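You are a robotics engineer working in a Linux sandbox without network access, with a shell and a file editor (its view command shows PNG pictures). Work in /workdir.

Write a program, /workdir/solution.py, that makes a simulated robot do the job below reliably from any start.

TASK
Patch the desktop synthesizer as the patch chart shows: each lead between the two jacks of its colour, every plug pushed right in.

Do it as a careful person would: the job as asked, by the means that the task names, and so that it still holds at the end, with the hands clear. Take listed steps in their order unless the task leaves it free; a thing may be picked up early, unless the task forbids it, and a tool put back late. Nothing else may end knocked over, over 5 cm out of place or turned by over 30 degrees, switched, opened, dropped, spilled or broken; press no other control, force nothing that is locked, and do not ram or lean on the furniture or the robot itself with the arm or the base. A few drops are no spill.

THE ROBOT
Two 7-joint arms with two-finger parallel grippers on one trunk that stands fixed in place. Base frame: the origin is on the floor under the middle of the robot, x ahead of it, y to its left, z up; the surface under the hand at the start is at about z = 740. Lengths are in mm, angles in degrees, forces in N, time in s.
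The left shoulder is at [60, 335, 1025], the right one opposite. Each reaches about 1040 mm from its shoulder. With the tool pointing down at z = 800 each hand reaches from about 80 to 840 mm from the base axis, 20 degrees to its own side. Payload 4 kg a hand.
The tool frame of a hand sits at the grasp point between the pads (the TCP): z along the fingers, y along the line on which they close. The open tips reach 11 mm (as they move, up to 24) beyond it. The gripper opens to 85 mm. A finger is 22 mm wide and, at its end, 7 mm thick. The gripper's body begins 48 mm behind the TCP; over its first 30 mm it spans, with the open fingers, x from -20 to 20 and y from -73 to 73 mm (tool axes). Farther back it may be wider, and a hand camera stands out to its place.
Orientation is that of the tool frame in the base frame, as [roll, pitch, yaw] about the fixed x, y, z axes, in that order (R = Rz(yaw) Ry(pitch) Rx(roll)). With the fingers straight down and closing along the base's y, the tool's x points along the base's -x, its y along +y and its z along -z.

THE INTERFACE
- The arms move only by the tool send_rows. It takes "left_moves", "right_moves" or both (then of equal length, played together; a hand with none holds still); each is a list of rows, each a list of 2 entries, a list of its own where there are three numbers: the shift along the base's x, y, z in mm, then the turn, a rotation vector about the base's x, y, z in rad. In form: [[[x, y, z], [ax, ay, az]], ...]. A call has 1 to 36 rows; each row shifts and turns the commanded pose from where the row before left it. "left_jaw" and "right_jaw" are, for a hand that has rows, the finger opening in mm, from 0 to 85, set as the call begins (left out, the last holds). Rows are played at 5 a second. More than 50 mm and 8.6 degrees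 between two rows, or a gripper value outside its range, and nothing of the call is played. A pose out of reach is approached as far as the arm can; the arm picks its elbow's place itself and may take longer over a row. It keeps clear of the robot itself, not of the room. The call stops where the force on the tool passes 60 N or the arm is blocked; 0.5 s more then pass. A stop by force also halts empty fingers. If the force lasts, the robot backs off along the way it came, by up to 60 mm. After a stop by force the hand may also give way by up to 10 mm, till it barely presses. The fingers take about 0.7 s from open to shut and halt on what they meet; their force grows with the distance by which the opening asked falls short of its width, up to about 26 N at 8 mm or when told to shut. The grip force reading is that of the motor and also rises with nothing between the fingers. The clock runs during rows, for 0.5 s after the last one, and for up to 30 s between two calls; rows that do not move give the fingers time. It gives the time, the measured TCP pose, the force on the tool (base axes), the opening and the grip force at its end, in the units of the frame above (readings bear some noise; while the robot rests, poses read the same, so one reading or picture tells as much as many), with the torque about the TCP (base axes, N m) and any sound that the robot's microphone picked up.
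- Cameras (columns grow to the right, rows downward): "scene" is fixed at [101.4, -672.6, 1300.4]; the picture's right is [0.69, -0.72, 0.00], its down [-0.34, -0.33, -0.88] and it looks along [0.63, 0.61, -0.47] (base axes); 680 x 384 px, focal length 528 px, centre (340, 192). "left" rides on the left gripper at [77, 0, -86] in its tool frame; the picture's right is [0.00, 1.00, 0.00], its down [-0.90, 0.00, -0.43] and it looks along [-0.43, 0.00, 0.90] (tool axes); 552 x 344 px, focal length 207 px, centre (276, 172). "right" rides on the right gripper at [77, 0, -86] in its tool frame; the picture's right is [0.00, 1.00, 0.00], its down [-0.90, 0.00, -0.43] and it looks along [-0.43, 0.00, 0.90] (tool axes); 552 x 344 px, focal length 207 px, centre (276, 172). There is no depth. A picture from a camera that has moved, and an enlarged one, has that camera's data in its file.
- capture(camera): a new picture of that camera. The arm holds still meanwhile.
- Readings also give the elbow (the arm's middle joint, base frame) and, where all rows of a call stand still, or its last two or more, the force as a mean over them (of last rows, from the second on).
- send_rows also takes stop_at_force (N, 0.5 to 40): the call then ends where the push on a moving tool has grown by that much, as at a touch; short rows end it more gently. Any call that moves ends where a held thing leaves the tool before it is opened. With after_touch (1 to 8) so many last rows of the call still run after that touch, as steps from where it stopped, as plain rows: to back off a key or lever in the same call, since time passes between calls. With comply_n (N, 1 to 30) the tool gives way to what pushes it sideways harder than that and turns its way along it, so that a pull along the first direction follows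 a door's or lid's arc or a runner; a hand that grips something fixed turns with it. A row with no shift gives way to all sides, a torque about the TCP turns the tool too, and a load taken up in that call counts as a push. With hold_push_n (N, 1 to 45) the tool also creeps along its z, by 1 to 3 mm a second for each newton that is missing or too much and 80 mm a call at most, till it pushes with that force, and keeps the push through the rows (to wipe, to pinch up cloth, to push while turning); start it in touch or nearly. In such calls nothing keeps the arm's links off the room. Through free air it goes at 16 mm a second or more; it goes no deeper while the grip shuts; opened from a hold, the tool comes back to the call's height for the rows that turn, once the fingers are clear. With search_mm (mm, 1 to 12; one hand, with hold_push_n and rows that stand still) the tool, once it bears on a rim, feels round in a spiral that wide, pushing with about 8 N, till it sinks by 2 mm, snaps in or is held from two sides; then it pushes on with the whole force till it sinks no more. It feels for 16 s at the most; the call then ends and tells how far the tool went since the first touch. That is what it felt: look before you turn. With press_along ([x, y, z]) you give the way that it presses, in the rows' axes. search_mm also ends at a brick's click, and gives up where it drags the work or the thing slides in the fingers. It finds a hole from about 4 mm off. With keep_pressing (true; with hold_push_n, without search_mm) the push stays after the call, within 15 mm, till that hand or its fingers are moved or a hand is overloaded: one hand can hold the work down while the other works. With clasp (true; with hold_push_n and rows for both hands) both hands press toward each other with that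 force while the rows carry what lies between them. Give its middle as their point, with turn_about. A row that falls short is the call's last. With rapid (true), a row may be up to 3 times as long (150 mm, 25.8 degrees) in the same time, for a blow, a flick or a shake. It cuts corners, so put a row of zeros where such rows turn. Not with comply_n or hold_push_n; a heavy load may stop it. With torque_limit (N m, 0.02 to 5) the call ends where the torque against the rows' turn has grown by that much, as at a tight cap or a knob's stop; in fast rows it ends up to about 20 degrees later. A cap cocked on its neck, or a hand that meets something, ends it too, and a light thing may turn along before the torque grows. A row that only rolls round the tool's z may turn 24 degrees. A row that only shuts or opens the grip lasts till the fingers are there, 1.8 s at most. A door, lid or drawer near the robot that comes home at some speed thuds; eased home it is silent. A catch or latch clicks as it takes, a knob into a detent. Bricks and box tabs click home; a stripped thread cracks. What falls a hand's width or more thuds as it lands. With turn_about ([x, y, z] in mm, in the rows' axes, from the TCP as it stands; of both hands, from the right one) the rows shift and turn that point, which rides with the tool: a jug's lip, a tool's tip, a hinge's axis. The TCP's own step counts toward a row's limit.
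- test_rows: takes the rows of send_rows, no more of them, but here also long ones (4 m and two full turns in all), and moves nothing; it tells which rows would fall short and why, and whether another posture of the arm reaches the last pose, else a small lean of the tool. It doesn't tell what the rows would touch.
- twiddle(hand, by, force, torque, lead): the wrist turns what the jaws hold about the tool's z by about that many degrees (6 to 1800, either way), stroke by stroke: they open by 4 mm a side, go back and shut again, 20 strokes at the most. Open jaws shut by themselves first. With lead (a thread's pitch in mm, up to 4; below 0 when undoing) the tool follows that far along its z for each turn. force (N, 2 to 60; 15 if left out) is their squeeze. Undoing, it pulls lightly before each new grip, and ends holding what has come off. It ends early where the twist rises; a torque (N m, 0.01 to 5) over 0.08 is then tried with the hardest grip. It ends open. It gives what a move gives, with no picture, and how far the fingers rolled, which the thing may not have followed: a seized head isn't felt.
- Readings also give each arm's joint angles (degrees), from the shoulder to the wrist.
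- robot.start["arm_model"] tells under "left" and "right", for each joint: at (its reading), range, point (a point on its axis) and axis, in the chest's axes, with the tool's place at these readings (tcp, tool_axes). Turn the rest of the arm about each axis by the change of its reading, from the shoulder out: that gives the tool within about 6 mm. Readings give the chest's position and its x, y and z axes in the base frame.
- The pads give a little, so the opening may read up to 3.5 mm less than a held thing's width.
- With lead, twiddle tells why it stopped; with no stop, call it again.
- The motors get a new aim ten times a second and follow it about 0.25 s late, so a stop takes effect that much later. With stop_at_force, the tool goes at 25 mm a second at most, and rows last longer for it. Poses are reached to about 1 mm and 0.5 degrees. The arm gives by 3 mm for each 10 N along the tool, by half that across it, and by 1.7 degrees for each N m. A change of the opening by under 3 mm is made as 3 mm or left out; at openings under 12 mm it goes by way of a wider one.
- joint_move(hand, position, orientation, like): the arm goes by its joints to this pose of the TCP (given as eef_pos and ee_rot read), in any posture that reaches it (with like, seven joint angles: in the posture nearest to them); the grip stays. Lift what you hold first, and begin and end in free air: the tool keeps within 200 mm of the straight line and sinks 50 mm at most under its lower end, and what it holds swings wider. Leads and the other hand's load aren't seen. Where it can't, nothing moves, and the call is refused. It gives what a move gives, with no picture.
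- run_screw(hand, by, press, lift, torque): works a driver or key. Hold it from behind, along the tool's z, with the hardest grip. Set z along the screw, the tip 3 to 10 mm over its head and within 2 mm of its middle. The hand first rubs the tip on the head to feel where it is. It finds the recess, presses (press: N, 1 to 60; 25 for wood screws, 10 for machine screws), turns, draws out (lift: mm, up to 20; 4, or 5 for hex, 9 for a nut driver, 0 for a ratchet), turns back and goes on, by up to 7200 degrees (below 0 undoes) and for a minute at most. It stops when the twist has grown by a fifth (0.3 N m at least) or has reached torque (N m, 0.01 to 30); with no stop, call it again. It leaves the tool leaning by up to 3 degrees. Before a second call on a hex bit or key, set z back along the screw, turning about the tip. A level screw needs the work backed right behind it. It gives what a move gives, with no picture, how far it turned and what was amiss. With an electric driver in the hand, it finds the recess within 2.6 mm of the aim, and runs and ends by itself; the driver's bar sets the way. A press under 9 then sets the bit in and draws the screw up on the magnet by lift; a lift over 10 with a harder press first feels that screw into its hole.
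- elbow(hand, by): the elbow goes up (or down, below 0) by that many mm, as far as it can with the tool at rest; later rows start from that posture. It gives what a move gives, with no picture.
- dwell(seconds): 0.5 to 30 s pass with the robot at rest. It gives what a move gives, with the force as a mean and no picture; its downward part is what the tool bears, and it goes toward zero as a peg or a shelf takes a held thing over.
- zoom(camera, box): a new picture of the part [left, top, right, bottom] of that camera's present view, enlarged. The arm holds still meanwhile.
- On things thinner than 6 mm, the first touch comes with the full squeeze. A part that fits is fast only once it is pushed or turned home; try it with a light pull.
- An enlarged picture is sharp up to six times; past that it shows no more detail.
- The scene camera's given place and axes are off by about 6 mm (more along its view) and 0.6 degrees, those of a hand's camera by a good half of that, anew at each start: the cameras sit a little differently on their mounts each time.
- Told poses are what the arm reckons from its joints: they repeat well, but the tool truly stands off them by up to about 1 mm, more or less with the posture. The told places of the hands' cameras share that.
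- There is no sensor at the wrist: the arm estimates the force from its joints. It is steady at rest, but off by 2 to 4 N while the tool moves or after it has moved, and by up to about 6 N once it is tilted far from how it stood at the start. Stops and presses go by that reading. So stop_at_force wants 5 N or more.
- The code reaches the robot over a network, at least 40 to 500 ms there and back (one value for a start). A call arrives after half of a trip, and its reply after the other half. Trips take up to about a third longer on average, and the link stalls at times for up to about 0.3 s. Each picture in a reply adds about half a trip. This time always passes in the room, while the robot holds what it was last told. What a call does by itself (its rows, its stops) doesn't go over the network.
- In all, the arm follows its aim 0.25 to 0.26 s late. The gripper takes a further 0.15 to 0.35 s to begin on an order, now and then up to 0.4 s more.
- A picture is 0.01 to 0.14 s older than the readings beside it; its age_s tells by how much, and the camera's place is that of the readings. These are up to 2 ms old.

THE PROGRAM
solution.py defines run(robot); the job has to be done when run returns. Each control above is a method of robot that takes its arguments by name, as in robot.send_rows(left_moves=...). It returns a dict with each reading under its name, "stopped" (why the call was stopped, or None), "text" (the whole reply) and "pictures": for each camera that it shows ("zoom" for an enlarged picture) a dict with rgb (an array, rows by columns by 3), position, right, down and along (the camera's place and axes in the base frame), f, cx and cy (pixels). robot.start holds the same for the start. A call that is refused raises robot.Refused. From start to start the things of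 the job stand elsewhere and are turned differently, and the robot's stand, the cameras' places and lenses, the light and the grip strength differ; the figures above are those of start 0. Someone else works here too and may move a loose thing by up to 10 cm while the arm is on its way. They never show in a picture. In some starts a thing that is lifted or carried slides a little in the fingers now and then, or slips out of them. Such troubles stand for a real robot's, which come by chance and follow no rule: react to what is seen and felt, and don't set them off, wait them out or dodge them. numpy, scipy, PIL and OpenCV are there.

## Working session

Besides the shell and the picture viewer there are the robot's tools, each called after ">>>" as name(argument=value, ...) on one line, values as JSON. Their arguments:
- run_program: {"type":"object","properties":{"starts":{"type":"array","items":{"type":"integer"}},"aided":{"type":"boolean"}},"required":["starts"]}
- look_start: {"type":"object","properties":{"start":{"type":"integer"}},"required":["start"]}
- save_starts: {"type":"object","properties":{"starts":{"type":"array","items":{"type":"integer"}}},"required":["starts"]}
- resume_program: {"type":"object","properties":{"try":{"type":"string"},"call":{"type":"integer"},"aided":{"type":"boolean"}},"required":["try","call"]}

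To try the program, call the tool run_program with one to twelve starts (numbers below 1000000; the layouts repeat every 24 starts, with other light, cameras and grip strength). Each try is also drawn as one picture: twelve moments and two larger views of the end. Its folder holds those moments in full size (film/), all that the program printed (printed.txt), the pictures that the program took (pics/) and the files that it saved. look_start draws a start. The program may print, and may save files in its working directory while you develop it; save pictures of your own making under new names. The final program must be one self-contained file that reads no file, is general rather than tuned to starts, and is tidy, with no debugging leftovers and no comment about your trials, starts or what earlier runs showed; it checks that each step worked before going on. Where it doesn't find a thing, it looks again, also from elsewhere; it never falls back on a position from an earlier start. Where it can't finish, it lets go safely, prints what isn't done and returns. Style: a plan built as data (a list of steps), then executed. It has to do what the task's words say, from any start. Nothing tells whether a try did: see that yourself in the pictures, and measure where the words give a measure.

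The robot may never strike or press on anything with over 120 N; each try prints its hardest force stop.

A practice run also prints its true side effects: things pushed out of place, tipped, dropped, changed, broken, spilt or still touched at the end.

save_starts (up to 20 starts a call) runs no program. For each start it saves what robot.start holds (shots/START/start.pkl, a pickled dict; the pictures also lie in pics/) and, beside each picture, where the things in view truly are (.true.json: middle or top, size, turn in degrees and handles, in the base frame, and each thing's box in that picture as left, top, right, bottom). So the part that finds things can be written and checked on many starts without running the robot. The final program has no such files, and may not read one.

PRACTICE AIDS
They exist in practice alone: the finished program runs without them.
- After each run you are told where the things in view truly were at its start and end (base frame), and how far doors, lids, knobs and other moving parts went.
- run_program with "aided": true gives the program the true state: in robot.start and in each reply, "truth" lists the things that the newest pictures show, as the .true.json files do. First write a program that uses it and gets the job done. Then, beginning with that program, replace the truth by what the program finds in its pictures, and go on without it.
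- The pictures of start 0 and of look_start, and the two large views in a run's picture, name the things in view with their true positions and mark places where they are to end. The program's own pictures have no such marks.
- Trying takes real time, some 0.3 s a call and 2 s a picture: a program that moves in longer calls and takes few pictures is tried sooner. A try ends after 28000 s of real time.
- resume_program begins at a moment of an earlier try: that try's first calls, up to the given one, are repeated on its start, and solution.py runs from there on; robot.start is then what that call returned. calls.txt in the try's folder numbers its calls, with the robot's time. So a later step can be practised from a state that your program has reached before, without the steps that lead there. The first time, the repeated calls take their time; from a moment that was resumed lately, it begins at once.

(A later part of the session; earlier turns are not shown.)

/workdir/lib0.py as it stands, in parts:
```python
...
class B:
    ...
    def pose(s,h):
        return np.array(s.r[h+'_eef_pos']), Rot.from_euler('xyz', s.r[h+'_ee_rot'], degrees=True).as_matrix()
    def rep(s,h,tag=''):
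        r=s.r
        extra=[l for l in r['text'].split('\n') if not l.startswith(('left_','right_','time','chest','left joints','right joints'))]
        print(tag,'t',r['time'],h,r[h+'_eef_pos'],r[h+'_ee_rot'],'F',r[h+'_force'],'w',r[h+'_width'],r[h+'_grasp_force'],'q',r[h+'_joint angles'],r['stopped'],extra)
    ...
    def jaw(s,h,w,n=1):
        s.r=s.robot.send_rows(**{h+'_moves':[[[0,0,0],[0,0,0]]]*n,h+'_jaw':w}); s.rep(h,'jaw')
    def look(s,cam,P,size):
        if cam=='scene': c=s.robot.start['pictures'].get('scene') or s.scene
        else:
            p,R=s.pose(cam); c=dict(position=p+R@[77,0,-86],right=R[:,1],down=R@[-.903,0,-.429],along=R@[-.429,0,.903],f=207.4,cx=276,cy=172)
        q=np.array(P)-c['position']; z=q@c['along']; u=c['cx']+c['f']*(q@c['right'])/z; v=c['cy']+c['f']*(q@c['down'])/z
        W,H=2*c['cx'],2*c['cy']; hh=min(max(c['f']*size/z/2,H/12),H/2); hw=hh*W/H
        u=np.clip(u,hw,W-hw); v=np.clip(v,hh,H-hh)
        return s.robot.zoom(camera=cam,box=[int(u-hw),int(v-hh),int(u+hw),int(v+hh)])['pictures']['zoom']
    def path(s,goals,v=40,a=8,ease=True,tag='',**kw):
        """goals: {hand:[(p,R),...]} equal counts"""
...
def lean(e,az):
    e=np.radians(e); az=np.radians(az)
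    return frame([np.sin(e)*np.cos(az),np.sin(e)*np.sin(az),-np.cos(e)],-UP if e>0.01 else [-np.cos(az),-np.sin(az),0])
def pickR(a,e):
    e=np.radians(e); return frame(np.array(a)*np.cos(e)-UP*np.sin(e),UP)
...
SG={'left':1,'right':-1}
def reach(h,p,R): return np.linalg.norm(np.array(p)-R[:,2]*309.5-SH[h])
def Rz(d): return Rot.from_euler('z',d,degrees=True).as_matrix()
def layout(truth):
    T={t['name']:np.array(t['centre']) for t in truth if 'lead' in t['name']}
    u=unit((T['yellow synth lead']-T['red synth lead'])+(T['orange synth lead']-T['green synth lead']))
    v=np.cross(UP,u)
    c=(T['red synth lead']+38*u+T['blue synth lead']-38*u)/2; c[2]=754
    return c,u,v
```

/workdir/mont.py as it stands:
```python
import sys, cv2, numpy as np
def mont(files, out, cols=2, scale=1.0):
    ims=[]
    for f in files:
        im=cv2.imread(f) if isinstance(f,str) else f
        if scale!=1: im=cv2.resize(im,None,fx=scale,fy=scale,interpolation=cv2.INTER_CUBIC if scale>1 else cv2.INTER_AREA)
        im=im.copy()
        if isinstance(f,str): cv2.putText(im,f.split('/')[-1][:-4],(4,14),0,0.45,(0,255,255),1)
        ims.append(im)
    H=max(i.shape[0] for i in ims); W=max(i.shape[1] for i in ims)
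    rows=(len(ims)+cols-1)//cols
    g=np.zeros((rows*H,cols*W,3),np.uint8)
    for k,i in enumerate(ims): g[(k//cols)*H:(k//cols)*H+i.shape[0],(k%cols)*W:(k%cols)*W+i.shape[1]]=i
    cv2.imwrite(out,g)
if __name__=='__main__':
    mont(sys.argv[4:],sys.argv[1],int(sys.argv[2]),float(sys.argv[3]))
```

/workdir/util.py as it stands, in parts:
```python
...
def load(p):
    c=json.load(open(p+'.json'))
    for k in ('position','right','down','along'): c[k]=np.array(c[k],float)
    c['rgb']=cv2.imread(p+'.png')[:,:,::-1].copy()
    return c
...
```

View /workdir/v/a.png

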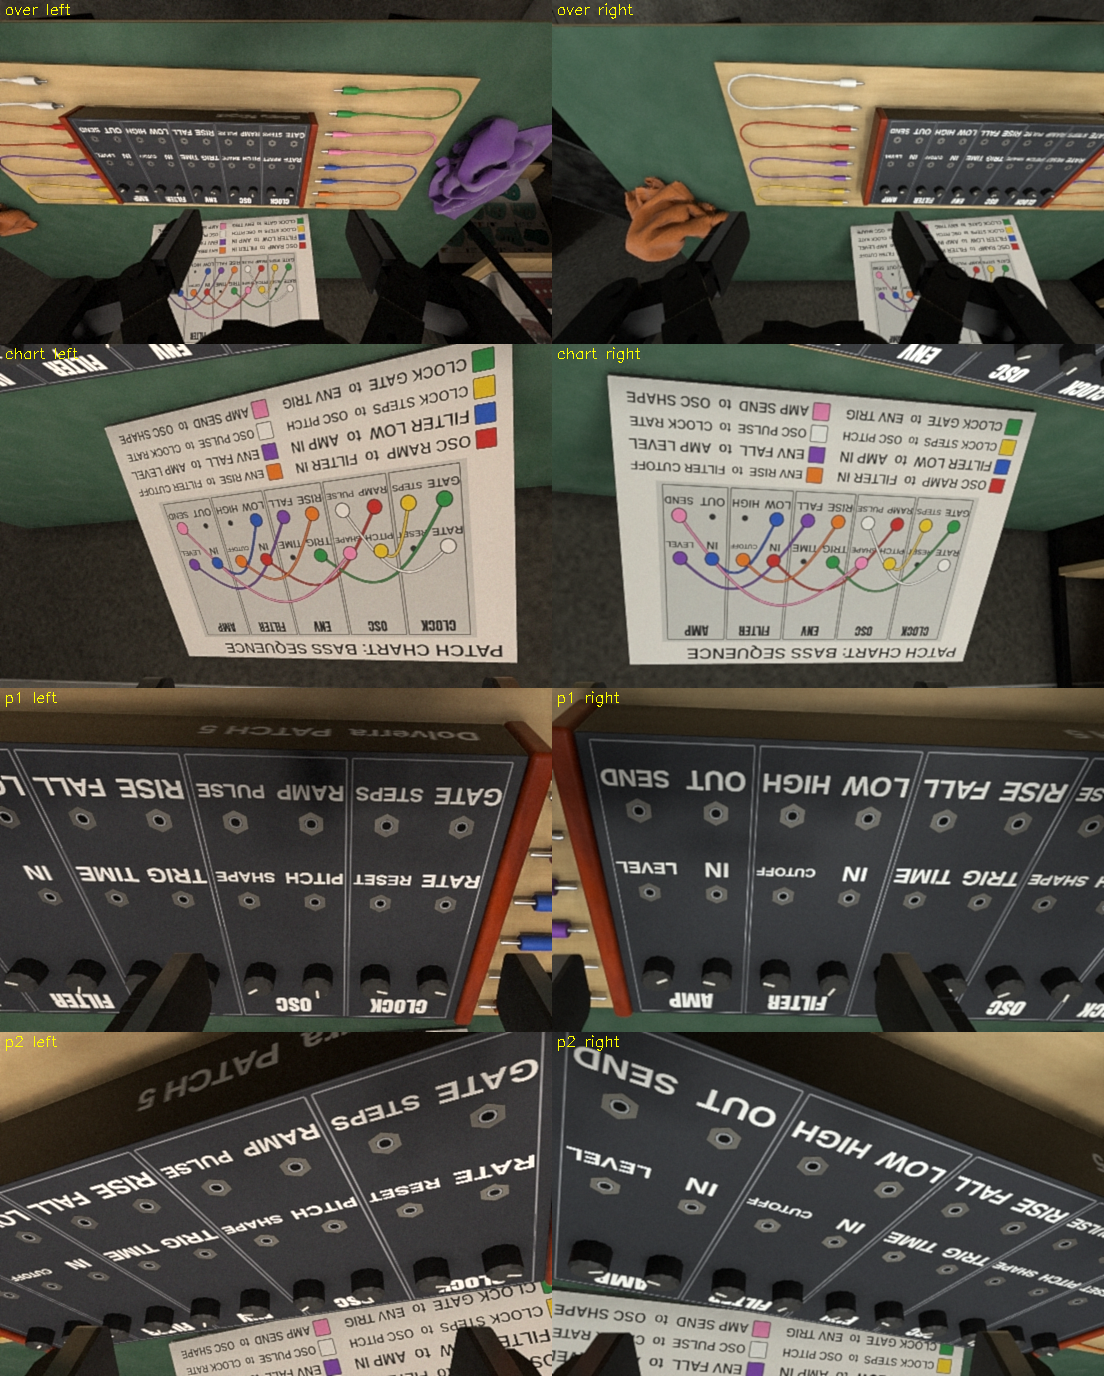

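View /workdir/v/b.png

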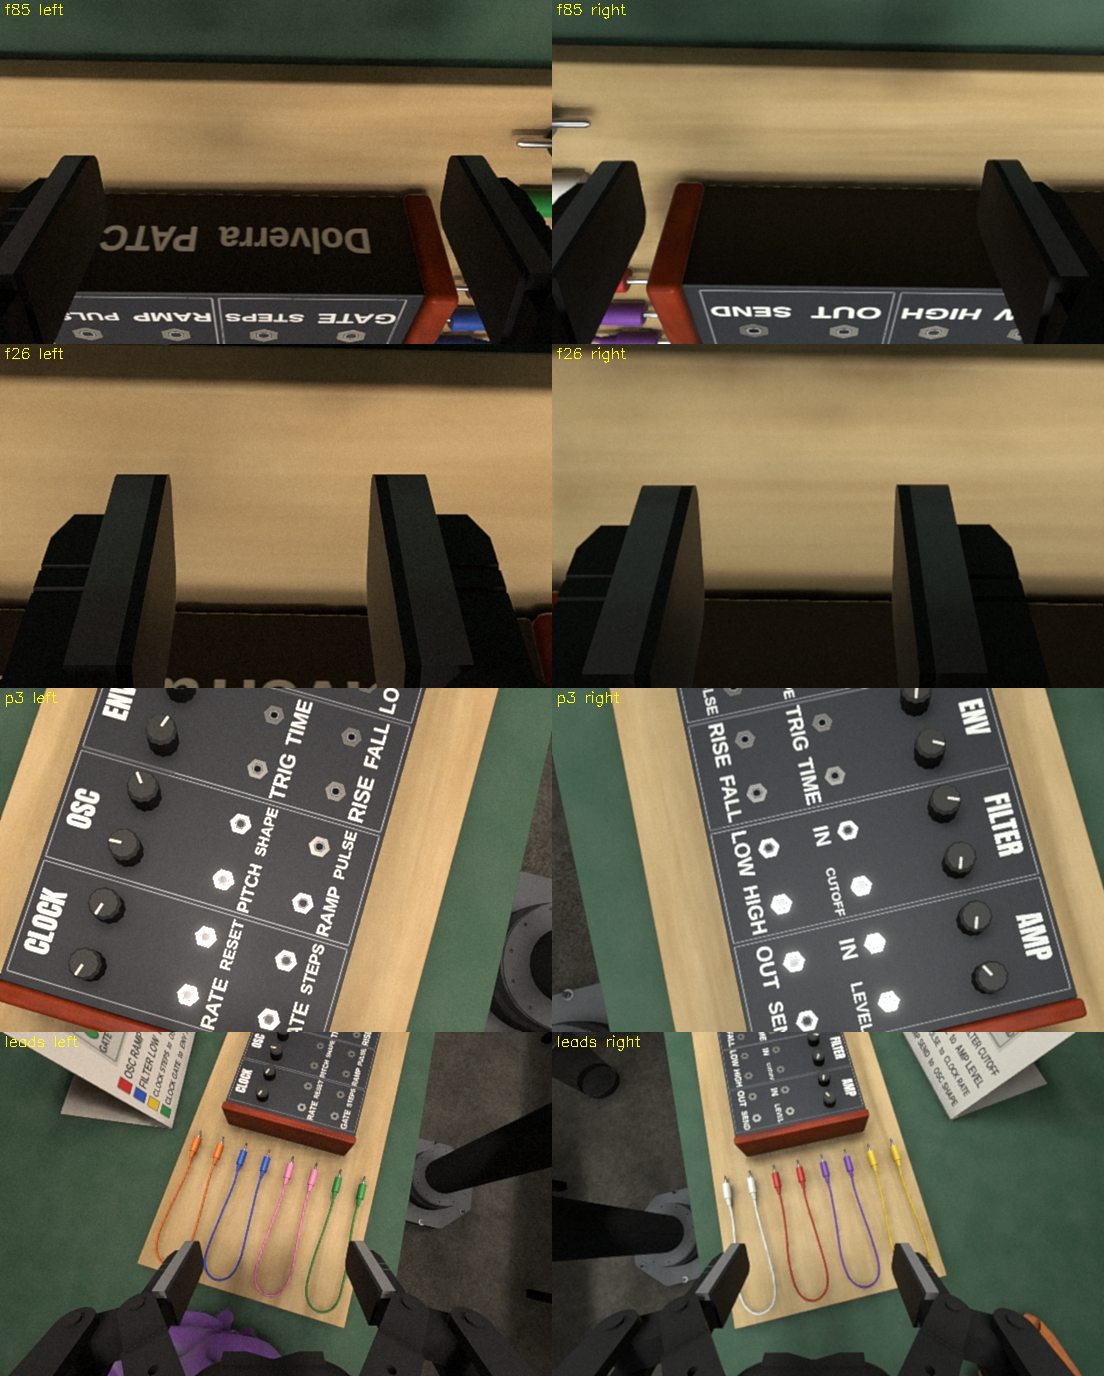

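```bash
cd /workdir && python3 - <<'E'
import pickle,json,numpy as np
exec(open('lib0.py').read())
for s in range(24):
    st=pickle.load(open(f'shots/{s}/start.pkl','rb'))
    import glob
    tr=[]
    for f in glob.glob(f'shots/{s}/pics/*.true.json'):
        j=json.load(open(f)); tr+= j if isinstance(j,list) else j.get('things',[])
    try:
        c,u,v=layout(tr); print(s,c[:2],round(np.degrees(np.arctan2(u[1],u[0])),1),st['left_eef_pos'],st['right_eef_pos'],st['chest position'])
    except Exception as e: print(s,'err',e,st['left_eef_pos'],st['right_eef_pos'])
print(st['arm_model']['left'])
log,_,truth=pickle.load(open('runs/011_start2/log.pkl','rb'))
for t in truth: print(t)
print(st.keys())
E
```

```text
0 [695.   18.5] 0.5 [427.0, 170.5, 1104.6] [501.6, -209.3, 1047.1] [-0.0, 0.1, 1024.8]
1 [695.   18.5] 0.0 [419.9, 186.7, 1078.2] [479.9, -254.3, 1038.7] [-0.1, -0.1, 1024.9]
2 [699.5 130. ] -1.7 [395.8, 234.6, 1110.0] [440.2, -132.1, 1047.8] [-0.1, 0.1, 1024.6]
3 [684.   87.5] -0.2 [500.5, 211.3, 1011.4] [504.9, -200.1, 1036.2] [0.1, -0.1, 1024.6]
4 [695.5 128. ] -0.6 [465.7, 280.4, 1080.7] [524.8, -141.3, 1017.5] [-0.1, 0.1, 1024.8]
5 [686.  36.] 0.0 [495.0, 225.1, 1014.4] [502.6, -206.0, 1045.0] [0.1, -0.2, 1024.7]
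6 [696.   75.5] 0.3 [515.4, 171.8, 1013.9] [475.2, -263.9, 1075.9] [0.1, -0.3, 1024.8]
7 [701.  40.] 0.6 [441.3, 129.0, 1118.8] [497.5, -218.4, 1063.5] [0.1, 0.0, 1024.8]
8 [701.5 218.5] -2.4 [461.5, 286.8, 1036.8] [439.3, -136.7, 1105.5] [0.1, -0.0, 1024.9]
9 [700.  45.] 0.0 [438.8, 136.6, 1109.1] [404.9, -218.5, 1095.1] [-0.1, -0.1, 1024.7]
10 [692.  120.5] 0.8 [297.5, 584.3, 1068.4] [510.6, -186.1, 1014.7] [0.1, 0.1, 1024.9]
11 [686.   33.5] 2.1 [428.8, 166.9, 1062.8] [488.5, -238.8, 1052.8] [0.1, 0.1, 1024.9]
12 [685.   34.5] 0.2 [445.1, 115.3, 1113.9] [473.4, -267.1, 1026.2] [0.1, -0.1, 1024.7]
13 [695.  13.] 0.9 [524.4, 141.0, 1016.6] [476.7, -260.0, 1015.6] [-0.1, -0.0, 1024.7]
14 [678.5  15.5] 0.5 [511.0, 185.2, 1011.7] [466.2, -279.1, 1052.3] [0.1, -0.0, 1024.5]
15 [687.5  18.5] 1.8 [427.7, 168.5, 1112.0] [421.1, -185.0, 1112.6] [-0.0, 0.1, 1024.8]
16 [700.  15.] 0.0 [524.2, 142.8, 1030.6] [405.6, -217.0, 1109.5] [-0.1, -0.0, 1024.9]
17 [693.5 115. ] -2.0 [298.8, 583.4, 1068.7] [515.7, -170.8, 1040.6] [0.2, -0.0, 1025.0]
18 [692.   90.5] 1.7 [433.5, 153.4, 1092.7] [496.7, -219.9, 1027.2] [-0.0, -0.0, 1024.7]
19 [705.  29.] -1.8 [424.5, 176.4, 1085.1] [398.7, -229.2, 1098.6] [0.0, -0.0, 1024.8]
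20 [690.  21.] 2.7 [503.0, 205.2, 1033.1] [392.7, -239.8, 1108.4] [0.0, 0.1, 1024.9]
21 [687.  17.] 1.5 [505.9, 199.0, 1039.1] [420.7, -185.5, 1084.8] [0.1, 0.0, 1024.6]
22 [683.5  16.5] -1.2 [430.5, 626.8, 1048.4] [490.0, -235.5, 1022.7] [0.1, 0.1, 1024.7]
23 [702. 127.] 0.0 [476.3, 262.6, 1093.0] [442.5, -125.1, 1085.3] [0.1, -0.1, 1024.7]
{'at': [-31.92, 27.14, -66.72, 78.96, 24.82, 89.5, 147.59], 'range': [[-175.0, 175.0], [-126.0, 126.0], [-175.0, 175.0], [2.0, 145.0], [-175.0, 175.0], [-117.0, 117.0], [-175.0, 175.0]], 'point': [[60.0, 330.0, -128.4], [57.2, 334.6, 0.0], [135.2, 390.7, 187.2], [213.6, 436.6, 377.1], [386.4, 319.8, 378.4], [475.7, 262.9, 377.7], [476.0, 262.6, 210.3]], 'axis': [[0.0, 0.0, -1.0], [-0.5288, 0.8488, 0.0], [0.3872, 0.2412, 0.8899], [0.4849, 0.7676, -0.4191], [0.8438, -0.5366, -0.0065], [0.5366, 0.8439, 0.0008], [0.0024, -0.0005, -1.0]], 'slides': [False, False, False, False, False, False, False], 'tcp': [476.3, 262.5, 68.2], 'tool_axes': [[-1.0, 0.0007, -0.0024], [0.0007, 1.0, -0.0005], [0.0024, -0.0005, -1.0]]}
{'name': 'red synth lead', 'centre': [651.0, -215.0, 756.0], 'corners': [[635.0, -285.0, 756.0], [664.0, -287.0, 756.0], [673.0, -131.0, 759.0], [635.0, -130.0, 759.0]], 'top_z': 759.0}
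{'name': 'red patch plug', 'centre': [635.0, -106.0, 760.0], 'size': [12.0, 12.0, 48.0], 'yaw': 180.0, 'tilt': 90, 'foot_top_z': [754.0, 766.0]}
{'name': 'red patch plug', 'centre': [673.0, -107.0, 760.0], 'size': [12.0, 12.0, 48.0], 'yaw': -2.0, 'tilt': 90, 'foot_top_z': [754.0, 766.0]}
{'name': 'blue synth lead', 'centre': [748.0, 475.0, 756.0], 'corners': [[764.0, 391.0, 759.0], [764.0, 546.0, 756.0], [735.0, 547.0, 756.0], [726.0, 392.0, 759.0]], 'top_z': 759.0}
{'name': 'blue patch plug', 'centre': [726.0, 368.0, 760.0], 'size': [12.0, 12.0, 48.0], 'yaw': 176.0, 'tilt': 90, 'foot_top_z': [754.0, 766.0]}
{'name': 'blue patch plug', 'centre': [764.0, 367.0, 760.0], 'size': [12.0, 12.0, 48.0], 'yaw': 0.0, 'tilt': 90, 'foot_top_z': [754.0, 766.0]}
{'name': 'yellow synth lead', 'centre': [803.0, -219.0, 756.0], 'corners': [[787.0, -290.0, 756.0], [816.0, -291.0, 756.0], [825.0, -136.0, 759.0], [787.0, -134.0, 759.0]], 'top_z': 759.0}
{'name': 'yellow patch plug', 'centre': [787.0, -110.0, 760.0], 'size': [12.0, 12.0, 48.0], 'yaw': 180.0, 'tilt': 90, 'foot_top_z': [754.0, 766.0]}
{'name': 'yellow patch plug', 'centre': [825.0, -112.0, 760.0], 'size': [12.0, 12.0, 48.0], 'yaw': -3.0, 'tilt': 90, 'foot_top_z': [754.0, 766.0]}
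{'name': 'green synth lead', 'centre': [596.0, 480.0, 756.0], 'corners': [[612.0, 395.0, 759.0], [612.0, 551.0, 756.0], [583.0, 552.0, 756.0], [575.0, 396.0, 759.0]], 'top_z': 759.0}
{'name': 'green patch plug', 'centre': [574.0, 372.0, 760.0], 'size': [12.0, 12.0, 48.0], 'yaw': 176.0, 'tilt': 90, 'foot_top_z': [754.0, 766.0]}
{'name': 'green patch plug', 'centre': [612.0, 371.0, 760.0], 'size': [12.0, 12.0, 48.0], 'yaw': 1.0, 'tilt': 90, 'foot_top_z': [754.0, 766.0]}
{'name': 'orange synth lead', 'centre': [824.0, 473.0, 756.0], 'corners': [[802.0, 389.0, 759.0], [840.0, 388.0, 759.0], [840.0, 543.0, 756.0], [811.0, 545.0, 756.0]], 'top_z': 759.0}
{'name': 'orange patch plug', 'centre': [802.0, 365.0, 760.0], 'size': [12.0, 12.0, 48.0], 'yaw': 177.0, 'tilt': 90, 'foot_top_z': [754.0, 766.0]}
{'name': 'orange patch plug', 'centre': [840.0, 364.0, 760.0], 'size': [12.0, 12.0, 48.0], 'yaw': 0.0, 'tilt': 90, 'foot_top_z': [754.0, 766.0]}
{'name': 'purple synth lead', 'centre': [727.0, -217.0, 756.0], 'corners': [[711.0, -287.0, 756.0], [740.0, -289.0, 756.0], [749.0, -133.0, 759.0], [711.0, -132.0, 759.0]], 'top_z': 759.0}
dict_keys(['stopped', 'text', 'time', 'left_eef_pos', 'left_ee_rot', 'left_force', 'left_torque', 'left_width', 'left_grasp_force', 'left_joint angles', 'left_elbow', 'right_eef_pos', 'right_ee_rot', 'right_force', 'right_torque', 'right_width', 'right_grasp_force', 'right_joint angles', 'right_elbow', 'chest position', 'chest axes', 'pictures', 'arm_model'])
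```

```bash
cd /workdir && cat runs/009_start1/solution.py | sed -n '/^def run/,$p'; grep -h "short" runs/011_start*/printed.txt | cut -c1-420
```

```text
def run(robot):
    b=B(robot); t0=time.time(); print('wall',t0)
    c,u,v=layout(robot.start['truth'])
    mode={427:0,420:1}.get(round(robot.start['left_eef_pos'][0]))
    if mode is None: mode=2 if c[1]<50 else 3
    print('mode',mode,c,u)
    H=('left','right'); e=35
    for k in ([3,2,1,0] if mode in (0,1) else [0,1,2,3]):
        G={}
        for h in H:
            s=SG[h]; a=-s*v
            if mode==2:
                P=c+u*(-114+76*k)+v*s*426
                R=lean(20 if k>1 else 0.001,np.degrees(np.arctan2(u[1],u[0])))
                G[h]=(P-R@[11 if k>1 else 0,0,24],R,a,P)
            else:
                P=c+u*(-114+76*k+(19 if mode==3 else -19))+v*s*238
                for yaw in range(0,50,5):
                    a2=Rz(s*yaw)@a; R=pickR(a2,e); tcp=P-a2*2.5-R@[-11,0,24]
                    if reach(h,tcp+[0,0,50],R)<705: break
                print('yaw',yaw)
                G[h]=(tcp,R,a,P)
        b.path({h:[(G[h][0]+[0,0,100],G[h][1])] for h in H},left_jaw=26,right_jaw=26)
        b.path({h:[(G[h][0]+[0,0,30],G[h][1])] for h in H},v=30)
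        for h in H: robot.capture(camera=h)
        b.path({h:[(G[h][0]+[0,0,0.3],G[h][1])] for h in H},v=8)
        b.r=robot.send_rows(left_moves=[[[0,0,0],[0,0,0]]],right_moves=[[[0,0,0],[0,0,0]]],left_jaw=0,right_jaw=0)
        goals={}
        for h in H:
            p,R,a,P=G[h]; s=SG[h]; R2=lean(35,-s*15)
            from scipy.spatial.transform import Slerp
            S=Slerp([0,1],Rot.from_matrix([R,R2])); M=lambda t:S(t).as_matrix()
            if mode==0: goals[h]=[(p+[0,0,60],R),(p+[0,0,200]-a*40,M(.4)),(p+[0,0,370]-a*40,R2)]
            if mode==1: goals[h]=[(p+[0,0,40],M(.1)),(p+[0,0,110]-a*20,R2),(p+[0,0,370]-a*30,R2)]
            if mode==2: goals[h]=[(p+[0,0,60]+a*10,R),(p+[0,0,160]+a*70,R),(p+[0,0,260]+a*130,R)]
            if mode==3: goals[h]=[(p+[0,0,60],R),(p+[-50,0,200]-a*40,M(.2)),(p+[-70,0,380]-a*40,M(.7))]
        b.path(goals,v=48,a=8.4,tag='lift')
        r=robot.capture(camera='scene')
        print([(t['name'][:8],t['centre']) for t in r['truth'] if 'plug' in t['name']])
        b.path({h:[([400,SG[h]*330,1150],lean(35,-SG[h]*15))] for h in H},v=48)
        b.r=robot.send_rows(left_moves=[[[0,0,0],[0,0,0]]],right_moves=[[[0,0,0],[0,0,0]]],left_jaw=60,right_jaw=60)
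    print('real',time.time()-t0)
 t 26.8 left [584.8, 278.2, 903.0] [-168.6, -5.5, -132.6] F [-0.8, 2.2, 0.9] w 85.1 0.0 q [37.6, 77.4, 109.1, 90.4, -88.0, 115.4, -175.1] None ['left hand out of reach, approached as far as the arm can: row 9 (row 9: joint 6, 7 at its end (1 is at the shoulder); short by 11.0 mm and 8.0 degrees)']
 t 26.8 right [593.4, -41.6, 907.3] [168.6, -9.1, 125.5] F [-0.8, 0.4, -1.6] w 85.1 0.0 q [1.6, 47.1, -41.5, 74.8, 22.9, 56.8, 83.6] None ['left hand out of reach, approached as far as the arm can: row 9 (row 9: joint 6, 7 at its end (1 is at the shoulder); short by 11.0 mm and 8.0 degrees)']
 t 28.1 left [584.9, 280.0, 902.9] [-168.5, -5.5, -132.6] F [-0.7, 1.3, 0.6] w 85.1 0.0 q [37.3, 77.3, 108.9, 90.3, -87.9, 115.3, -174.9] None ['left hand out of reach, approached as far as the arm can: row 1 (row 1: joint 7 at its end (1 is at the shoulder); short by 6.0 mm and 2.0 degrees)']
 t 28.1 right [596.2, -47.7, 907.4] [168.5, -10.3, 124.3] F [-0.1, 1.3, -0.6] w 85.1 0.1 q [0.2, 47.3, -41.9, 74.9, 22.0, 56.6, 83.9] None ['left hand out of reach, approached as far as the arm can: row 1 (row 1: joint 7 at its end (1 is at the shoulder); short by 6.0 mm and 2.0 degrees)']
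 t 29.3 left [585.6, 272.4, 902.8] [-168.8, -4.7, -133.4] F [0.0, -1.2, 3.4] w 85.1 0.1 q [39.7, 73.2, 103.7, 90.4, -83.6, 108.9, -175.4] None ['left hand out of reach, approached as far as the arm can: row 9 (row 9: joint 7 at its end (1 is at the shoulder); short by 11.0 mm and 8.0 degrees)']
 t 29.3 right [596.3, -46.8, 906.9] [169.1, -9.2, 125.3] F [0.5, 0.9, -2.0] w 85.1 0.0 q [1.6, 47.3, -40.8, 74.0, 22.1, 57.8, 84.7] None ['left hand out of reach, approached as far as the arm can: row 9 (row 9: joint 7 at its end (1 is at the shoulder); short by 11.0 mm and 8.0 degrees)']
 t 31.2 left [586.3, 273.5, 903.3] [-168.8, -5.2, -133.4] F [-0.2, -2.6, 2.3] w 85.1 0.0 q [38.0, 77.6, 109.5, 89.9, -88.3, 115.6, -175.2] None ['left hand out of reach, approached as far as the arm can: row 1 (row 1: joint 6, 7 at its end (1 is at the shoulder); short by 6.0 mm and 2.0 degrees)']
 t 31.2 right [597.8, -53.3, 907.4] [168.8, -10.2, 123.9] F [-0.1, 0.9, -1.1] w 85.1 0.0 q [0.1, 47.1, -41.1, 74.8, 21.2, 56.9, 84.5] None ['left hand out of reach, approached as far as the arm can: row 1 (row 1: joint 6, 7 at its end (1 is at the shoulder); short by 6.0 mm and 2.0 degrees)']
```

```bash
cd /workdir && cat > exp12.py <<'E'
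from scipy.spatial.transform import Slerp
import builtins
CHART={'white':('B0','F3'),'green':('F0','B4'),'yellow':('F1','B2'),'red':('F2','B6'),'pink':('B3','F9'),'orange':('F4','B7'),'purple':('F5','B9'),'blue':('F6','B8')}
LIE={'white':('right',0),'red':('right',1),'purple':('right',2),'yellow':('right',3),'green':('left',0),'pink':('left',1),'blue':('left',2),'orange':('left',3)}
OTHER={'left':'right','right':'left'}
LOG=open('log.txt','w',buffering=1)
def print(*a): builtins.print(*a,file=LOG)
def say(*a): builtins.print(*a); print(*a)
def Rx(d): return Rot.from_euler('x',d,degrees=True).as_matrix()
ST=[[[0,0,0],[0,0,0]]]
def run(robot):
    b=B(robot); t0=time.time()
    c,u,v=layout(robot.start['truth'])
    flop=FLOP(robot)
    say('flop',flop,c,u)
    def jack(n): return c+u*(-58 if n[0]=='F' else -10)+v*(157.5-35*int(n[1]))+[0,0,45.5]
    def park(h): return (np.array([480,c[1]*0.5+SG[h]*260,1060.]),lean(35,-SG[h]*20))
    for h,like in (('left',[-30,40,-65,95,55,60,130]),('right',[10,30,-30,90,25,60,135])):
        p,R=park(h)
        if abs(b.r[h+'_joint angles'][2])>95:
            b.r=robot.joint_move(hand=h,position=list(p),orientation=list(Rot.from_matrix(R).as_euler('xyz',degrees=True)),like=like); b.rep(h,'jm')
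    b.path({h:[park(h)] for h in SG},v=48,a=8.4)
    e=35; D=np.array([np.sin(np.radians(e)),0,np.cos(np.radians(e))]); Hh=np.array([D[2],0,-D[0]])
    for col in ORDER:
        A,k=LIE[col]; Bh=OTHER[A]; s=SG[A]; a=-s*v; tip={}
        print('=====',col)
        P=c+u*(-114+76*k-19)+v*s*238
        for yaw in range(0,50,5):
            a2=Rz(s*yaw)@a; R=pickR(a2,e); tcp=P-a*6.0-R@[-11,0,24]
            if reach(A,tcp+[0,0,50],R)<705: break
        print('yaw',yaw)
        b.path({A:[(np.array([560,tcp[1],1000]),pickR(Rz(s*max(yaw,40))@a,45)),(tcp+[0,0,100],R),(tcp+[0,0,30],R)]},**{A+'_jaw':26})
        b.path({A:[(tcp+[0,0,0.3],R)]},v=8)
        b.jaw(A,0)
        if abs(b.r[A+'_width']-11.6)>2: say('pick failed',col,b.r[A+'_width']); break
        tip[A]=np.array([-11,0,24])+5*Hh+30*D
        R2=lean(35,-s*15); S=Slerp([0,1],Rot.from_matrix([R,R2])); M=lambda t:S(t).as_matrix()
        p=tcp
        hang=np.array([520,c[1]*0.7+s*90,1250.])
        RA=lean(35,-s*20)
        W=[(p+[0,0,60],R),(p+[0,0,200]-a*40,M(.4)),(p+[0,0,370]-a*40,R2)]
        if flop: W+=[(np.array([560,p[1],1250]),Rx(s*flop)@RA),(hang,Rx(s*flop)@RA),(hang,RA)]
        else: W+=[(np.array([560,p[1],1250]),RA),(hang,RA)]
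        b.path({A:W},v=48,a=8.4,tag='lift')
        RB=lean(35,s*30); dB=Rz(s*30)@[1,0,0]
        b.path({Bh:[(hang+[50,-s*30,-270]-dB*150,RB)]},**{Bh+'_jaw':44})
        robot.dwell(seconds=1.5)
        robot.capture(camera=A)
        r=robot.capture(camera=Bh)
        Q=[t for t in r['truth'] if t['name']==col+' patch plug' and 850<t['centre'][2]<1150]
        print([t for t in r['truth'] if col in t['name']])
        if not Q:
            r=b.robot.zoom(camera=Bh,box=[180,60,380,185]); Q=[t for t in r['truth'] if t['name']==col+' patch plug' and 850<t['centre'][2]<1150]
        if not Q: say('no hanging plug',col); break
        Q=np.array(Q[0]['centre']); print('hang offset',Q-hang)
        tip[Bh]=-11.3*Hh+44.5*D
        g=Q-[0,0,24]-RB@tip[Bh]
        b.path({Bh:[(g-dB*50,RB),(g,RB)]},v=25)
        b.jaw(Bh,0)
        if abs(b.r[Bh+'_width']-11.6)>2: say('catch failed',col,b.r[Bh+'_width']); break
        J=sorted([jack(n) for n in CHART[col]],key=lambda j:-j[1]); J={'left':J[0],'right':J[1]}
        RI={}
        for h in SG:
            for az in range(20,50,5):
                RI[h]=lean(35,-SG[h]*az)
                if reach(h,J[h]-RI[h]@tip[h],RI[h])<690: break
        at=lambda h,T:(T-RI[h]@tip[h],RI[h])
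        mid=(J['left']+J['right'])/2
        b.path({h:[at(h,np.array([540,mid[1]+SG[h]*95,1030]))] for h in SG},tag='arch')
        robot.capture(camera='scene')
        first=Bh
        for h in (first,OTHER[first]):
            o=OTHER[h]
            if h==first:
                w=np.array([min(J[h][0],620)-20,J[h][1]+SG[o]*170,950])
                b.path({h:[at(h,J[h]+[0,0,190]),at(h,J[h]+[0,0,6])],o:[at(o,w+[0,0,50]),at(o,w)]},v=30,tag='above')
            else:
                b.path({h:[at(h,J[h]+[0,0,130]),at(h,J[h]+[0,0,6])]},v=30,tag='above')
            b.look(h,J[h]+[0,0,10],110)
            b.r=robot.send_rows(**{h+'_moves':ST*8},hold_push_n=20,search_mm=5,press_along=[0,0,-1]); b.rep(h,'insert')
            p,R=b.pose(h); T=p+R@tip[h]-J[h]
            builtins.print(col,h,T.round(1),'snap' in b.r['text'],round(time.time()-t0))
            print('tip-jack',T.round(1))
            b.jaw(h,24)
            p,R=b.pose(h)
            b.path({h:[(p-R[:,2]*40,R),(p-R[:,2]*40+[0,0,190],R),park(h)]},v=35,tag='retreat')
        r=b.look('scene',c+[-30,0,90],330)
    r=robot.capture(camera='scene')
    print([(t['name'][:8],t['centre']) for t in r['truth'] if 'plug' in t['name']])
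    say('real',time.time()-t0)
E
cat lib0.py exp12.py > solution.py; cat >> solution.py <<'E'
ORDER=['yellow','orange','purple','blue','red','pink','white','green']
def FLOP(robot): return 45 if robot.start['left_eef_pos'][0]>425 else 0
E
python3 -c "import ast;ast.parse(open('solution.py').read())"
```

```text
(no output)
```

>>> run_program(starts=[0,1], aided=true)

```text
start 0: the program ran to its end; ended at 144 s after 57 calls; force stops 0; side effects: patch purple a is still touched; picture: runs/012_start0/film.png
truly, at the start (base frame, mm): red synth lead middle [660.0, -328.0, 756.0]; red patch plug middle [640.0, -220.0, 760.0], turned -178.0 degrees; red patch plug middle [678.0, -220.0, 760.0], turned 0.0 degrees; blue synth lead middle [730.0, 365.0, 756.0]; blue patch plug middle [712.0, 256.0, 760.0], turned 178.0 degrees; blue patch plug middle [750.0, 257.0, 760.0], turned 2.0 degrees; yellow synth lead middle [812.0, -327.0, 756.0]; yellow patch plug middle [792.0, -219.0, 760.0], turned -178.0 degrees; yellow patch plug middle [830.0, -219.0, 760.0], turned 0.0 degrees; green synth lead middle [578.0, 363.0, 756.0]; green patch plug middle [560.0, 255.0, 760.0], turned 178.0 degrees; green patch plug middle [598.0, 255.0, 760.0], turned 3.0 degrees; orange synth lead middle [806.0, 365.0, 756.0]; orange patch plug middle [788.0, 257.0, 760.0], turned 179.0 degrees; orange patch plug middle [826.0, 257.0, 760.0], turned 3.0 degrees; purple synth lead middle [736.0, -328.0, 756.0]
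truly, at the end (base frame, mm): red synth lead middle [660.0, -328.0, 756.0]; red patch plug middle [640.0, -220.0, 760.0], turned -177.0 degrees; red patch plug middle [678.0, -220.0, 760.0], turned -1.0 degrees; blue synth lead middle [730.0, 365.0, 756.0]; blue patch plug middle [712.0, 256.0, 760.0], turned 180.0 degrees; blue patch plug middle [750.0, 257.0, 760.0], turned 1.0 degrees; yellow synth lead middle [700.0, 107.0, 837.0]; yellow patch plug middle [682.0, 107.0, 816.0], turned 15.0 degrees; yellow patch plug middle [634.0, 141.0, 816.0], turned -172.0 degrees; green synth lead middle [578.0, 363.0, 756.0]; green patch plug middle [560.0, 255.0, 760.0], turned 180.0 degrees; green patch plug middle [598.0, 255.0, 760.0], turned 1.0 degrees; orange synth lead middle [703.0, 4.0, 844.0]; orange patch plug middle [636.0, 35.0, 816.0], turned -23.0 degrees; orange patch plug middle [684.0, -69.0, 809.0], turned 178.0 degrees; purple synth lead middle [573.0, -71.0, 1149.0]
flop 45 [695.   18.5 754. ] [0.99996884 0.00789449 0.        ]
yellow left [-0.7 -0.6 -7.6] False 101
yellow right [ 0.4  0.8 -8.5] False 147
orange right [  0.9   0.2 -14.7] True 253
orange left [ 1.4 -0.9 -8.1] False 283
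no hanging plug purple
real 347.8690993785858

start 1: the program ran to its end; ended at 150 s after 57 calls; force stops 0; side effects: patch purple a is still touched; picture: runs/012_start1/film.png
truly, at the start (base frame, mm): red synth lead middle [657.0, -328.0, 756.0]; red patch plug middle [638.0, -220.0, 760.0], turned -179.0 degrees; red patch plug middle [676.0, -220.0, 760.0], turned -1.0 degrees; blue synth lead middle [733.0, 365.0, 756.0]; blue patch plug middle [714.0, 257.0, 760.0], turned 178.0 degrees; blue patch plug middle [752.0, 257.0, 760.0], turned 1.0 degrees; yellow synth lead middle [809.0, -328.0, 756.0]; yellow patch plug middle [790.0, -220.0, 760.0], turned -179.0 degrees; yellow patch plug middle [828.0, -220.0, 760.0], turned -1.0 degrees; green synth lead middle [581.0, 365.0, 756.0]; green patch plug middle [562.0, 257.0, 760.0], turned 177.0 degrees; green patch plug middle [600.0, 257.0, 760.0], turned 2.0 degrees; orange synth lead middle [809.0, 365.0, 756.0]; orange patch plug middle [790.0, 257.0, 760.0], turned 178.0 degrees; orange patch plug middle [828.0, 257.0, 760.0], turned 2.0 degrees; purple synth lead middle [733.0, -328.0, 756.0]
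truly, at the end (base frame, mm): red synth lead middle [657.0, -328.0, 756.0]; red patch plug middle [638.0, -220.0, 760.0], turned -179.0 degrees; red patch plug middle [676.0, -220.0, 760.0], turned -1.0 degrees; blue synth lead middle [733.0, 365.0, 756.0]; blue patch plug middle [714.0, 257.0, 760.0], turned 180.0 degrees; blue patch plug middle [752.0, 257.0, 760.0], turned 0.0 degrees; yellow synth lead middle [699.0, 93.0, 838.0]; yellow patch plug middle [683.0, 106.0, 815.0], turned 24.0 degrees; yellow patch plug middle [635.0, 141.0, 809.0], turned 155.0 degrees; green synth lead middle [581.0, 365.0, 756.0]; green patch plug middle [562.0, 257.0, 760.0], turned 179.0 degrees; green patch plug middle [600.0, 257.0, 760.0], turned 1.0 degrees; orange synth lead middle [691.0, 11.0, 842.0]; orange patch plug middle [635.0, 36.0, 816.0], turned -20.0 degrees; orange patch plug middle [684.0, -69.0, 809.0], turned -140.0 degrees; purple synth lead middle [573.0, -83.0, 1148.0]
flop 0 [695.   18.5 754. ] [1. 0. 0.]
yellow left [  0.5  -0.5 -14.8] True 103
yellow right [ 0.4  1.8 -9. ] False 149
orange right [ -1.5   0.9 -14.6] True 256
orange left [ 1.2 -0.9 -7.6] False 286
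no hanging plug purple
real 359.3302664756775
```

```bash
cd /workdir && cut -c1-330 runs/012_start0/log.txt | sed -n 1,48p; ls runs/012_start0/pics/*.png; python3 mont.py v/a.png 3 0.8 $(ls runs/012_start0/pics/*.png | tail -n +4)
```

```text
flop 45 [695.   18.5 754. ] [0.99996884 0.00789449 0.        ]
 t 3.7 left [479.5, 269.4, 1060.4] [179.9, 34.9, 159.8] F [0.3, 1.1, 1.1] w 85.3 0.1 q [-87.9, 19.6, -105.8, 117.5, 26.4, 34.7, 170.0] None []
 t 3.7 right [480.0, -250.4, 1059.9] [-179.9, 35.3, -159.7] F [-0.7, 0.1, 0.5] w 85.3 0.2 q [-87.5, 16.1, -105.5, 117.7, 22.2, 32.5, 171.5] None []
===== yellow
yaw 10
 t 10.8 right [790.3, -237.8, 807.3] [-179.7, -55.3, 80.3] F [-0.6, 0.2, -0.4] w 26.4 0.1 q [-22.2, 85.3, -47.0, 30.3, -8.6, 73.2, 97.7] None []
 t 13.1 right [790.1, -238.2, 777.4] [-179.7, -55.3, 80.3] F [-0.1, 0.2, 0.9] w 26.4 0.0 q [-21.9, 88.0, -46.8, 29.2, -8.4, 72.5, 99.5] None []
jaw t 14.5 right [790.1, -238.3, 777.7] [179.5, -55.0, 80.9] F [0.4, 0.9, 0.5] w 11.6 26.0 q [-22.1, 87.6, -46.7, 30.1, -8.3, 71.7, 99.7] None []
lift t 22.3 right [519.5, -76.8, 1250.6] [179.9, 35.3, -160.5] F [-0.7, -1.0, 0.8] w 11.6 25.6 q [-13.9, 12.0, -61.3, 72.2, 25.8, 69.8, 153.7] None []
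 t 25.2 left [440.7, 27.0, 979.2] [-179.8, 35.0, 150.1] F [0.4, 1.5, 0.9] w 44.1 0.1 q [-3.0, 18.7, -57.0, 119.4, 62.7, 28.9, 110.9] None []
[{'name': 'yellow synth lead', 'centre': [578.0, -73.0, 1150.0], 'corners': [[585.0, -91.0, 1155.0], [589.0, -60.0, 985.0], [539.0, -69.0, 1263.0], [537.0, -70.0, 1255.0]], 'top_z': 1283.0}, {'name': 'yellow patch plug', 'centre': [537.0, -71.0, 1231.0], 'size': [12.0, 12.0, 48.0], 'yaw': 17.0, 'tilt': 1, 'foot_top_z': [1207.0, 
hang offset [  69.     18.05 -289.  ]
 t 30.6 left [579.2, -52.7, 981.6] [-179.8, 34.9, 150.0] F [0.0, 0.9, 0.8] w 44.1 0.0 q [7.2, 38.5, -52.4, 91.1, 63.3, 41.6, 124.5] None []
jaw t 32.0 left [579.1, -52.8, 982.1] [179.7, 35.1, 149.8] F [0.1, 1.4, 0.4] w 11.3 25.8 q [7.6, 38.4, -52.1, 91.2, 63.7, 41.8, 124.1] None []
arch t 35.0 left [529.5, 222.5, 1074.3] [-179.9, 35.0, 160.2] F [-1.0, -0.5, -0.2] w 11.3 26.1 q [-60.6, 22.0, -90.2, 108.4, 37.9, 40.1, 154.6] None []
arch t 35.0 right [522.5, 22.3, 1072.6] [179.9, 35.0, -160.0] F [-0.1, -0.5, 2.2] w 11.6 26.1 q [9.9, 23.4, -49.6, 91.5, 48.4, 50.4, 123.0] None []
above t 38.7 left [625.4, 144.5, 850.0] [179.8, 35.1, 160.1] F [-0.5, -0.9, -0.6] w 11.3 25.5 q [-4.0, 40.4, -31.5, 110.3, 100.4, 17.2, 90.0] None []
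above t 38.7 right [583.0, -35.2, 993.4] [179.9, 35.0, -160.0] F [0.8, -0.1, 1.1] w 11.6 26.1 q [3.5, 28.9, -43.6, 98.6, 55.5, 36.1, 123.0] None []
insert t 42.8 left [623.7, 144.0, 836.1] [179.7, 36.3, 159.8] F [-0.3, 1.2, 1.5] w 10.7 26.0 q [-6.4, 43.5, -35.4, 112.0, 113.0, 21.2, 79.4] stopped in row 8 (left hand): it sank and bears again, or is held from two sides; the commanded pose is now the measured one ['the left tool went since the first touch: [-1.7, -0.1, -7.9]',
tip-jack [-0.7 -0.6 -7.6]
jaw t 44.1 left [623.8, 143.9, 836.1] [179.7, 36.3, 159.8] F [0.0, 1.3, 2.4] w 23.5 0.1 q [-6.4, 43.5, -35.4, 112.0, 113.0, 21.2, 79.4] None []
retreat t 48.0 left [480.4, 268.9, 1059.4] [179.9, 35.0, 160.1] F [-0.7, -1.0, 0.2] w 23.5 0.1 q [-80.4, 27.3, -107.4, 117.6, 43.0, 40.5, 153.2] None []
above t 51.3 right [667.5, 99.1, 849.4] [179.9, 35.0, -160.0] F [-0.6, 0.3, 1.7] w 11.6 25.4 q [24.7, 54.4, -29.6, 76.0, 68.0, 35.1, 112.0] None []
insert t 55.3 right [666.3, 99.7, 833.5] [179.6, 37.6, -160.2] F [-1.6, -1.7, 3.6] w 11.6 25.8 q [27.3, 54.2, -24.0, 79.7, 74.6, 29.3, 102.3] stopped in row 8 (right hand): it sank and bears again, or is held from two sides; the commanded pose is now the measured one ['the right tool went since the first touch: [-1.2, -0.4, -8.0
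tip-jack [ 0.4  0.8 -8.5]
jaw t 56.6 right [668.0, 99.4, 832.6] [179.5, 37.6, -160.3] F [0.2, -0.9, 2.0] w 24.1 0.1 q [27.1, 54.4, -24.1, 79.6, 74.5, 29.2, 102.5] None []
retreat t 61.8 right [480.0, -250.0, 1060.9] [180.0, 35.2, -159.7] F [0.1, 1.0, -0.1] w 24.4 0.1 q [-86.1, 17.4, -105.5, 117.5, 25.0, 33.5, 168.7] None []
===== orange
yaw 15
 t 69.0 left [784.7, 276.6, 806.6] [179.9, -54.9, -74.6] F [-0.2, 2.0, -1.2] w 26.7 0.1 q [-30.0, 83.9, -54.1, 41.3, -1.2, 64.3, 94.2] None []
 t 71.1 left [784.2, 276.4, 777.3] [-179.7, -55.3, -74.8] F [0.5, 2.1, 0.9] w 26.7 0.0 q [-30.0, 86.7, -54.0, 40.7, -1.2, 63.1, 96.5] None []
jaw t 72.6 left [784.1, 276.1, 777.0] [-179.8, -55.3, -74.8] F [0.5, 1.2, 0.8] w 11.6 25.9 q [-29.9, 86.7, -54.0, 40.6, -1.1, 63.1, 96.5] None []
lift t 80.5 left [520.1, 102.4, 1250.7] [-179.9, 35.1, 160.4] F [-0.1, 0.4, -0.4] w 11.6 26.1 q [-26.7, 12.8, -73.1, 73.7, 26.7, 70.0, 155.3] None []
 t 83.3 right [439.7, -2.4, 979.2] [-179.9, 34.7, -150.4] F [-0.5, -0.5, 1.0] w 44.4 0.1 q [3.1, 21.1, -55.7, 116.3, 64.4, 33.4, 107.1] None []
[{'name': 'orange synth lead', 'centre': [573.0, 97.0, 1148.0], 'corners': [[540.0, 94.0, 1269.0], [584.0, 81.0, 983.0], [577.0, 116.0, 1152.0], [538.0, 96.0, 1254.0]], 'top_z': 1282.0}, {'name': 'orange patch plug', 'centre': [537.0, 97.0, 1230.0], 'size': [12.0, 12.0, 48.0], 'yaw': -21.0, 'tilt': 2, 'foot_top_z': [1206.0, 1254
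hang offset [  63.    -22.95 -291.  ]
 t 88.8 right [573.4, 74.3, 979.0] [179.9, 35.0, -150.0] F [-0.3, 0.4, 0.0] w 44.4 0.0 q [10.7, 39.6, -51.7, 89.6, 64.8, 43.0, 122.0] None []
jaw t 90.8 right [573.5, 73.9, 979.4] [179.9, 35.1, -150.0] F [-0.5, -0.1, -0.2] w 10.7 26.3 q [10.6, 39.6, -51.6, 89.7, 64.8, 42.9, 121.9] None []
arch t 93.2 left [523.3, 84.5, 1073.1] [-180.0, 35.0, 160.0] F [-0.7, 0.6, 1.2] w 11.6 25.9 q [-17.8, 16.5, -62.4, 102.3, 40.1, 41.6, 136.9] None []
arch t 93.2 right [529.3, -115.5, 1074.6] [179.9, 35.1, -159.9] F [-0.5, -0.2, 0.5] w 10.7 25.7 q [-30.0, 18.6, -72.6, 103.7, 42.2, 42.0, 138.9] None []
above t 97.2 right [675.8, -72.7, 850.0] [179.9, 35.0, -159.9] F [-0.7, 0.3, 2.3] w 10.7 26.1 q [1.6, 48.1, -36.1, 95.4, 82.1, 25.4, 108.6] None []
above t 97.2 left [583.8, 107.3, 993.1] [-180.0, 35.0, 160.0] F [-0.2, 0.8, 0.6] w 11.6 26.3 q [-11.4, 26.5, -50.0, 104.8, 54.1, 31.6, 129.8] None []
insert t 102.9 right [672.4, -74.0, 828.2] [-179.9, 39.9, -160.0] F [-0.1, 0.8, 1.6] w 10.7 26.2 q [2.8, 49.6, -33.2, 101.6, 112.2, 24.3, 78.1] stopped in row 8 (right hand): it sank and bears again, or is held from two sides; the commanded pose is now the measured one ['the right tool went since the first touch: [-3.1, -1.2, -1
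tip-jack [  0.9   0.2 -14.7]
jaw t 104.2 right [672.4, -74.1, 828.1] [-179.9, 39.9, -160.0] F [-0.1, 0.6, 1.5] w 23.5 0.0 q [2.8, 49.6, -33.2, 101.6, 112.2, 24.3, 78.1] None []
retreat t 108.3 right [480.9, -250.7, 1060.2] [179.9, 35.1, -160.0] F [-0.5, 0.4, 1.0] w 23.5 0.1 q [-78.3, 25.1, -106.4, 117.4, 41.6, 39.3, 152.3] None []
above t 111.0 left [619.1, 41.1, 848.6] [179.9, 35.0, 159.9] F [-0.8, -0.8, 2.0] w 11.6 25.6 q [13.8, 41.9, -24.8, 103.3, 87.9, 20.7, 91.5] None []
insert t 114.4 left [619.8, 41.3, 834.0] [179.8, 37.4, 159.8] F [0.2, 0.6, 2.9] w 11.6 26.2 q [14.3, 43.7, -24.2, 105.9, 106.3, 21.4, 73.3] stopped in row 8 (left hand): it sank and bears again, or is held from two sides; the commanded pose is now the measured one ['the left tool went since the first touch: [-0.2, 0.3, -7.6]', '
runs/012_start0/pics/000_left.png
runs/012_start0/pics/000_right.png
runs/012_start0/pics/000_scene.png
runs/012_start0/pics/011_right.png
runs/012_start0/pics/012_left.png
runs/012_start0/pics/017_scene.png
runs/012_start0/pics/019_zoom.png
runs/012_start0/pics/026_zoom.png
runs/012_start0/pics/032_zoom.png
runs/012_start0/pics/042_left.png
runs/012_start0/pics/043_right.png
runs/012_start0/pics/048_scene.png
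runs/012_start0/pics/050_zoom.png
runs/012_start0/pics/057_zoom.png
runs/012_start0/pics/062_zoom.png
runs/012_start0/pics/071_right.png
runs/012_start0/pics/072_left.png
runs/012_start0/pics/073_zoom.png
runs/012_start0/pics/074_scene.png
```

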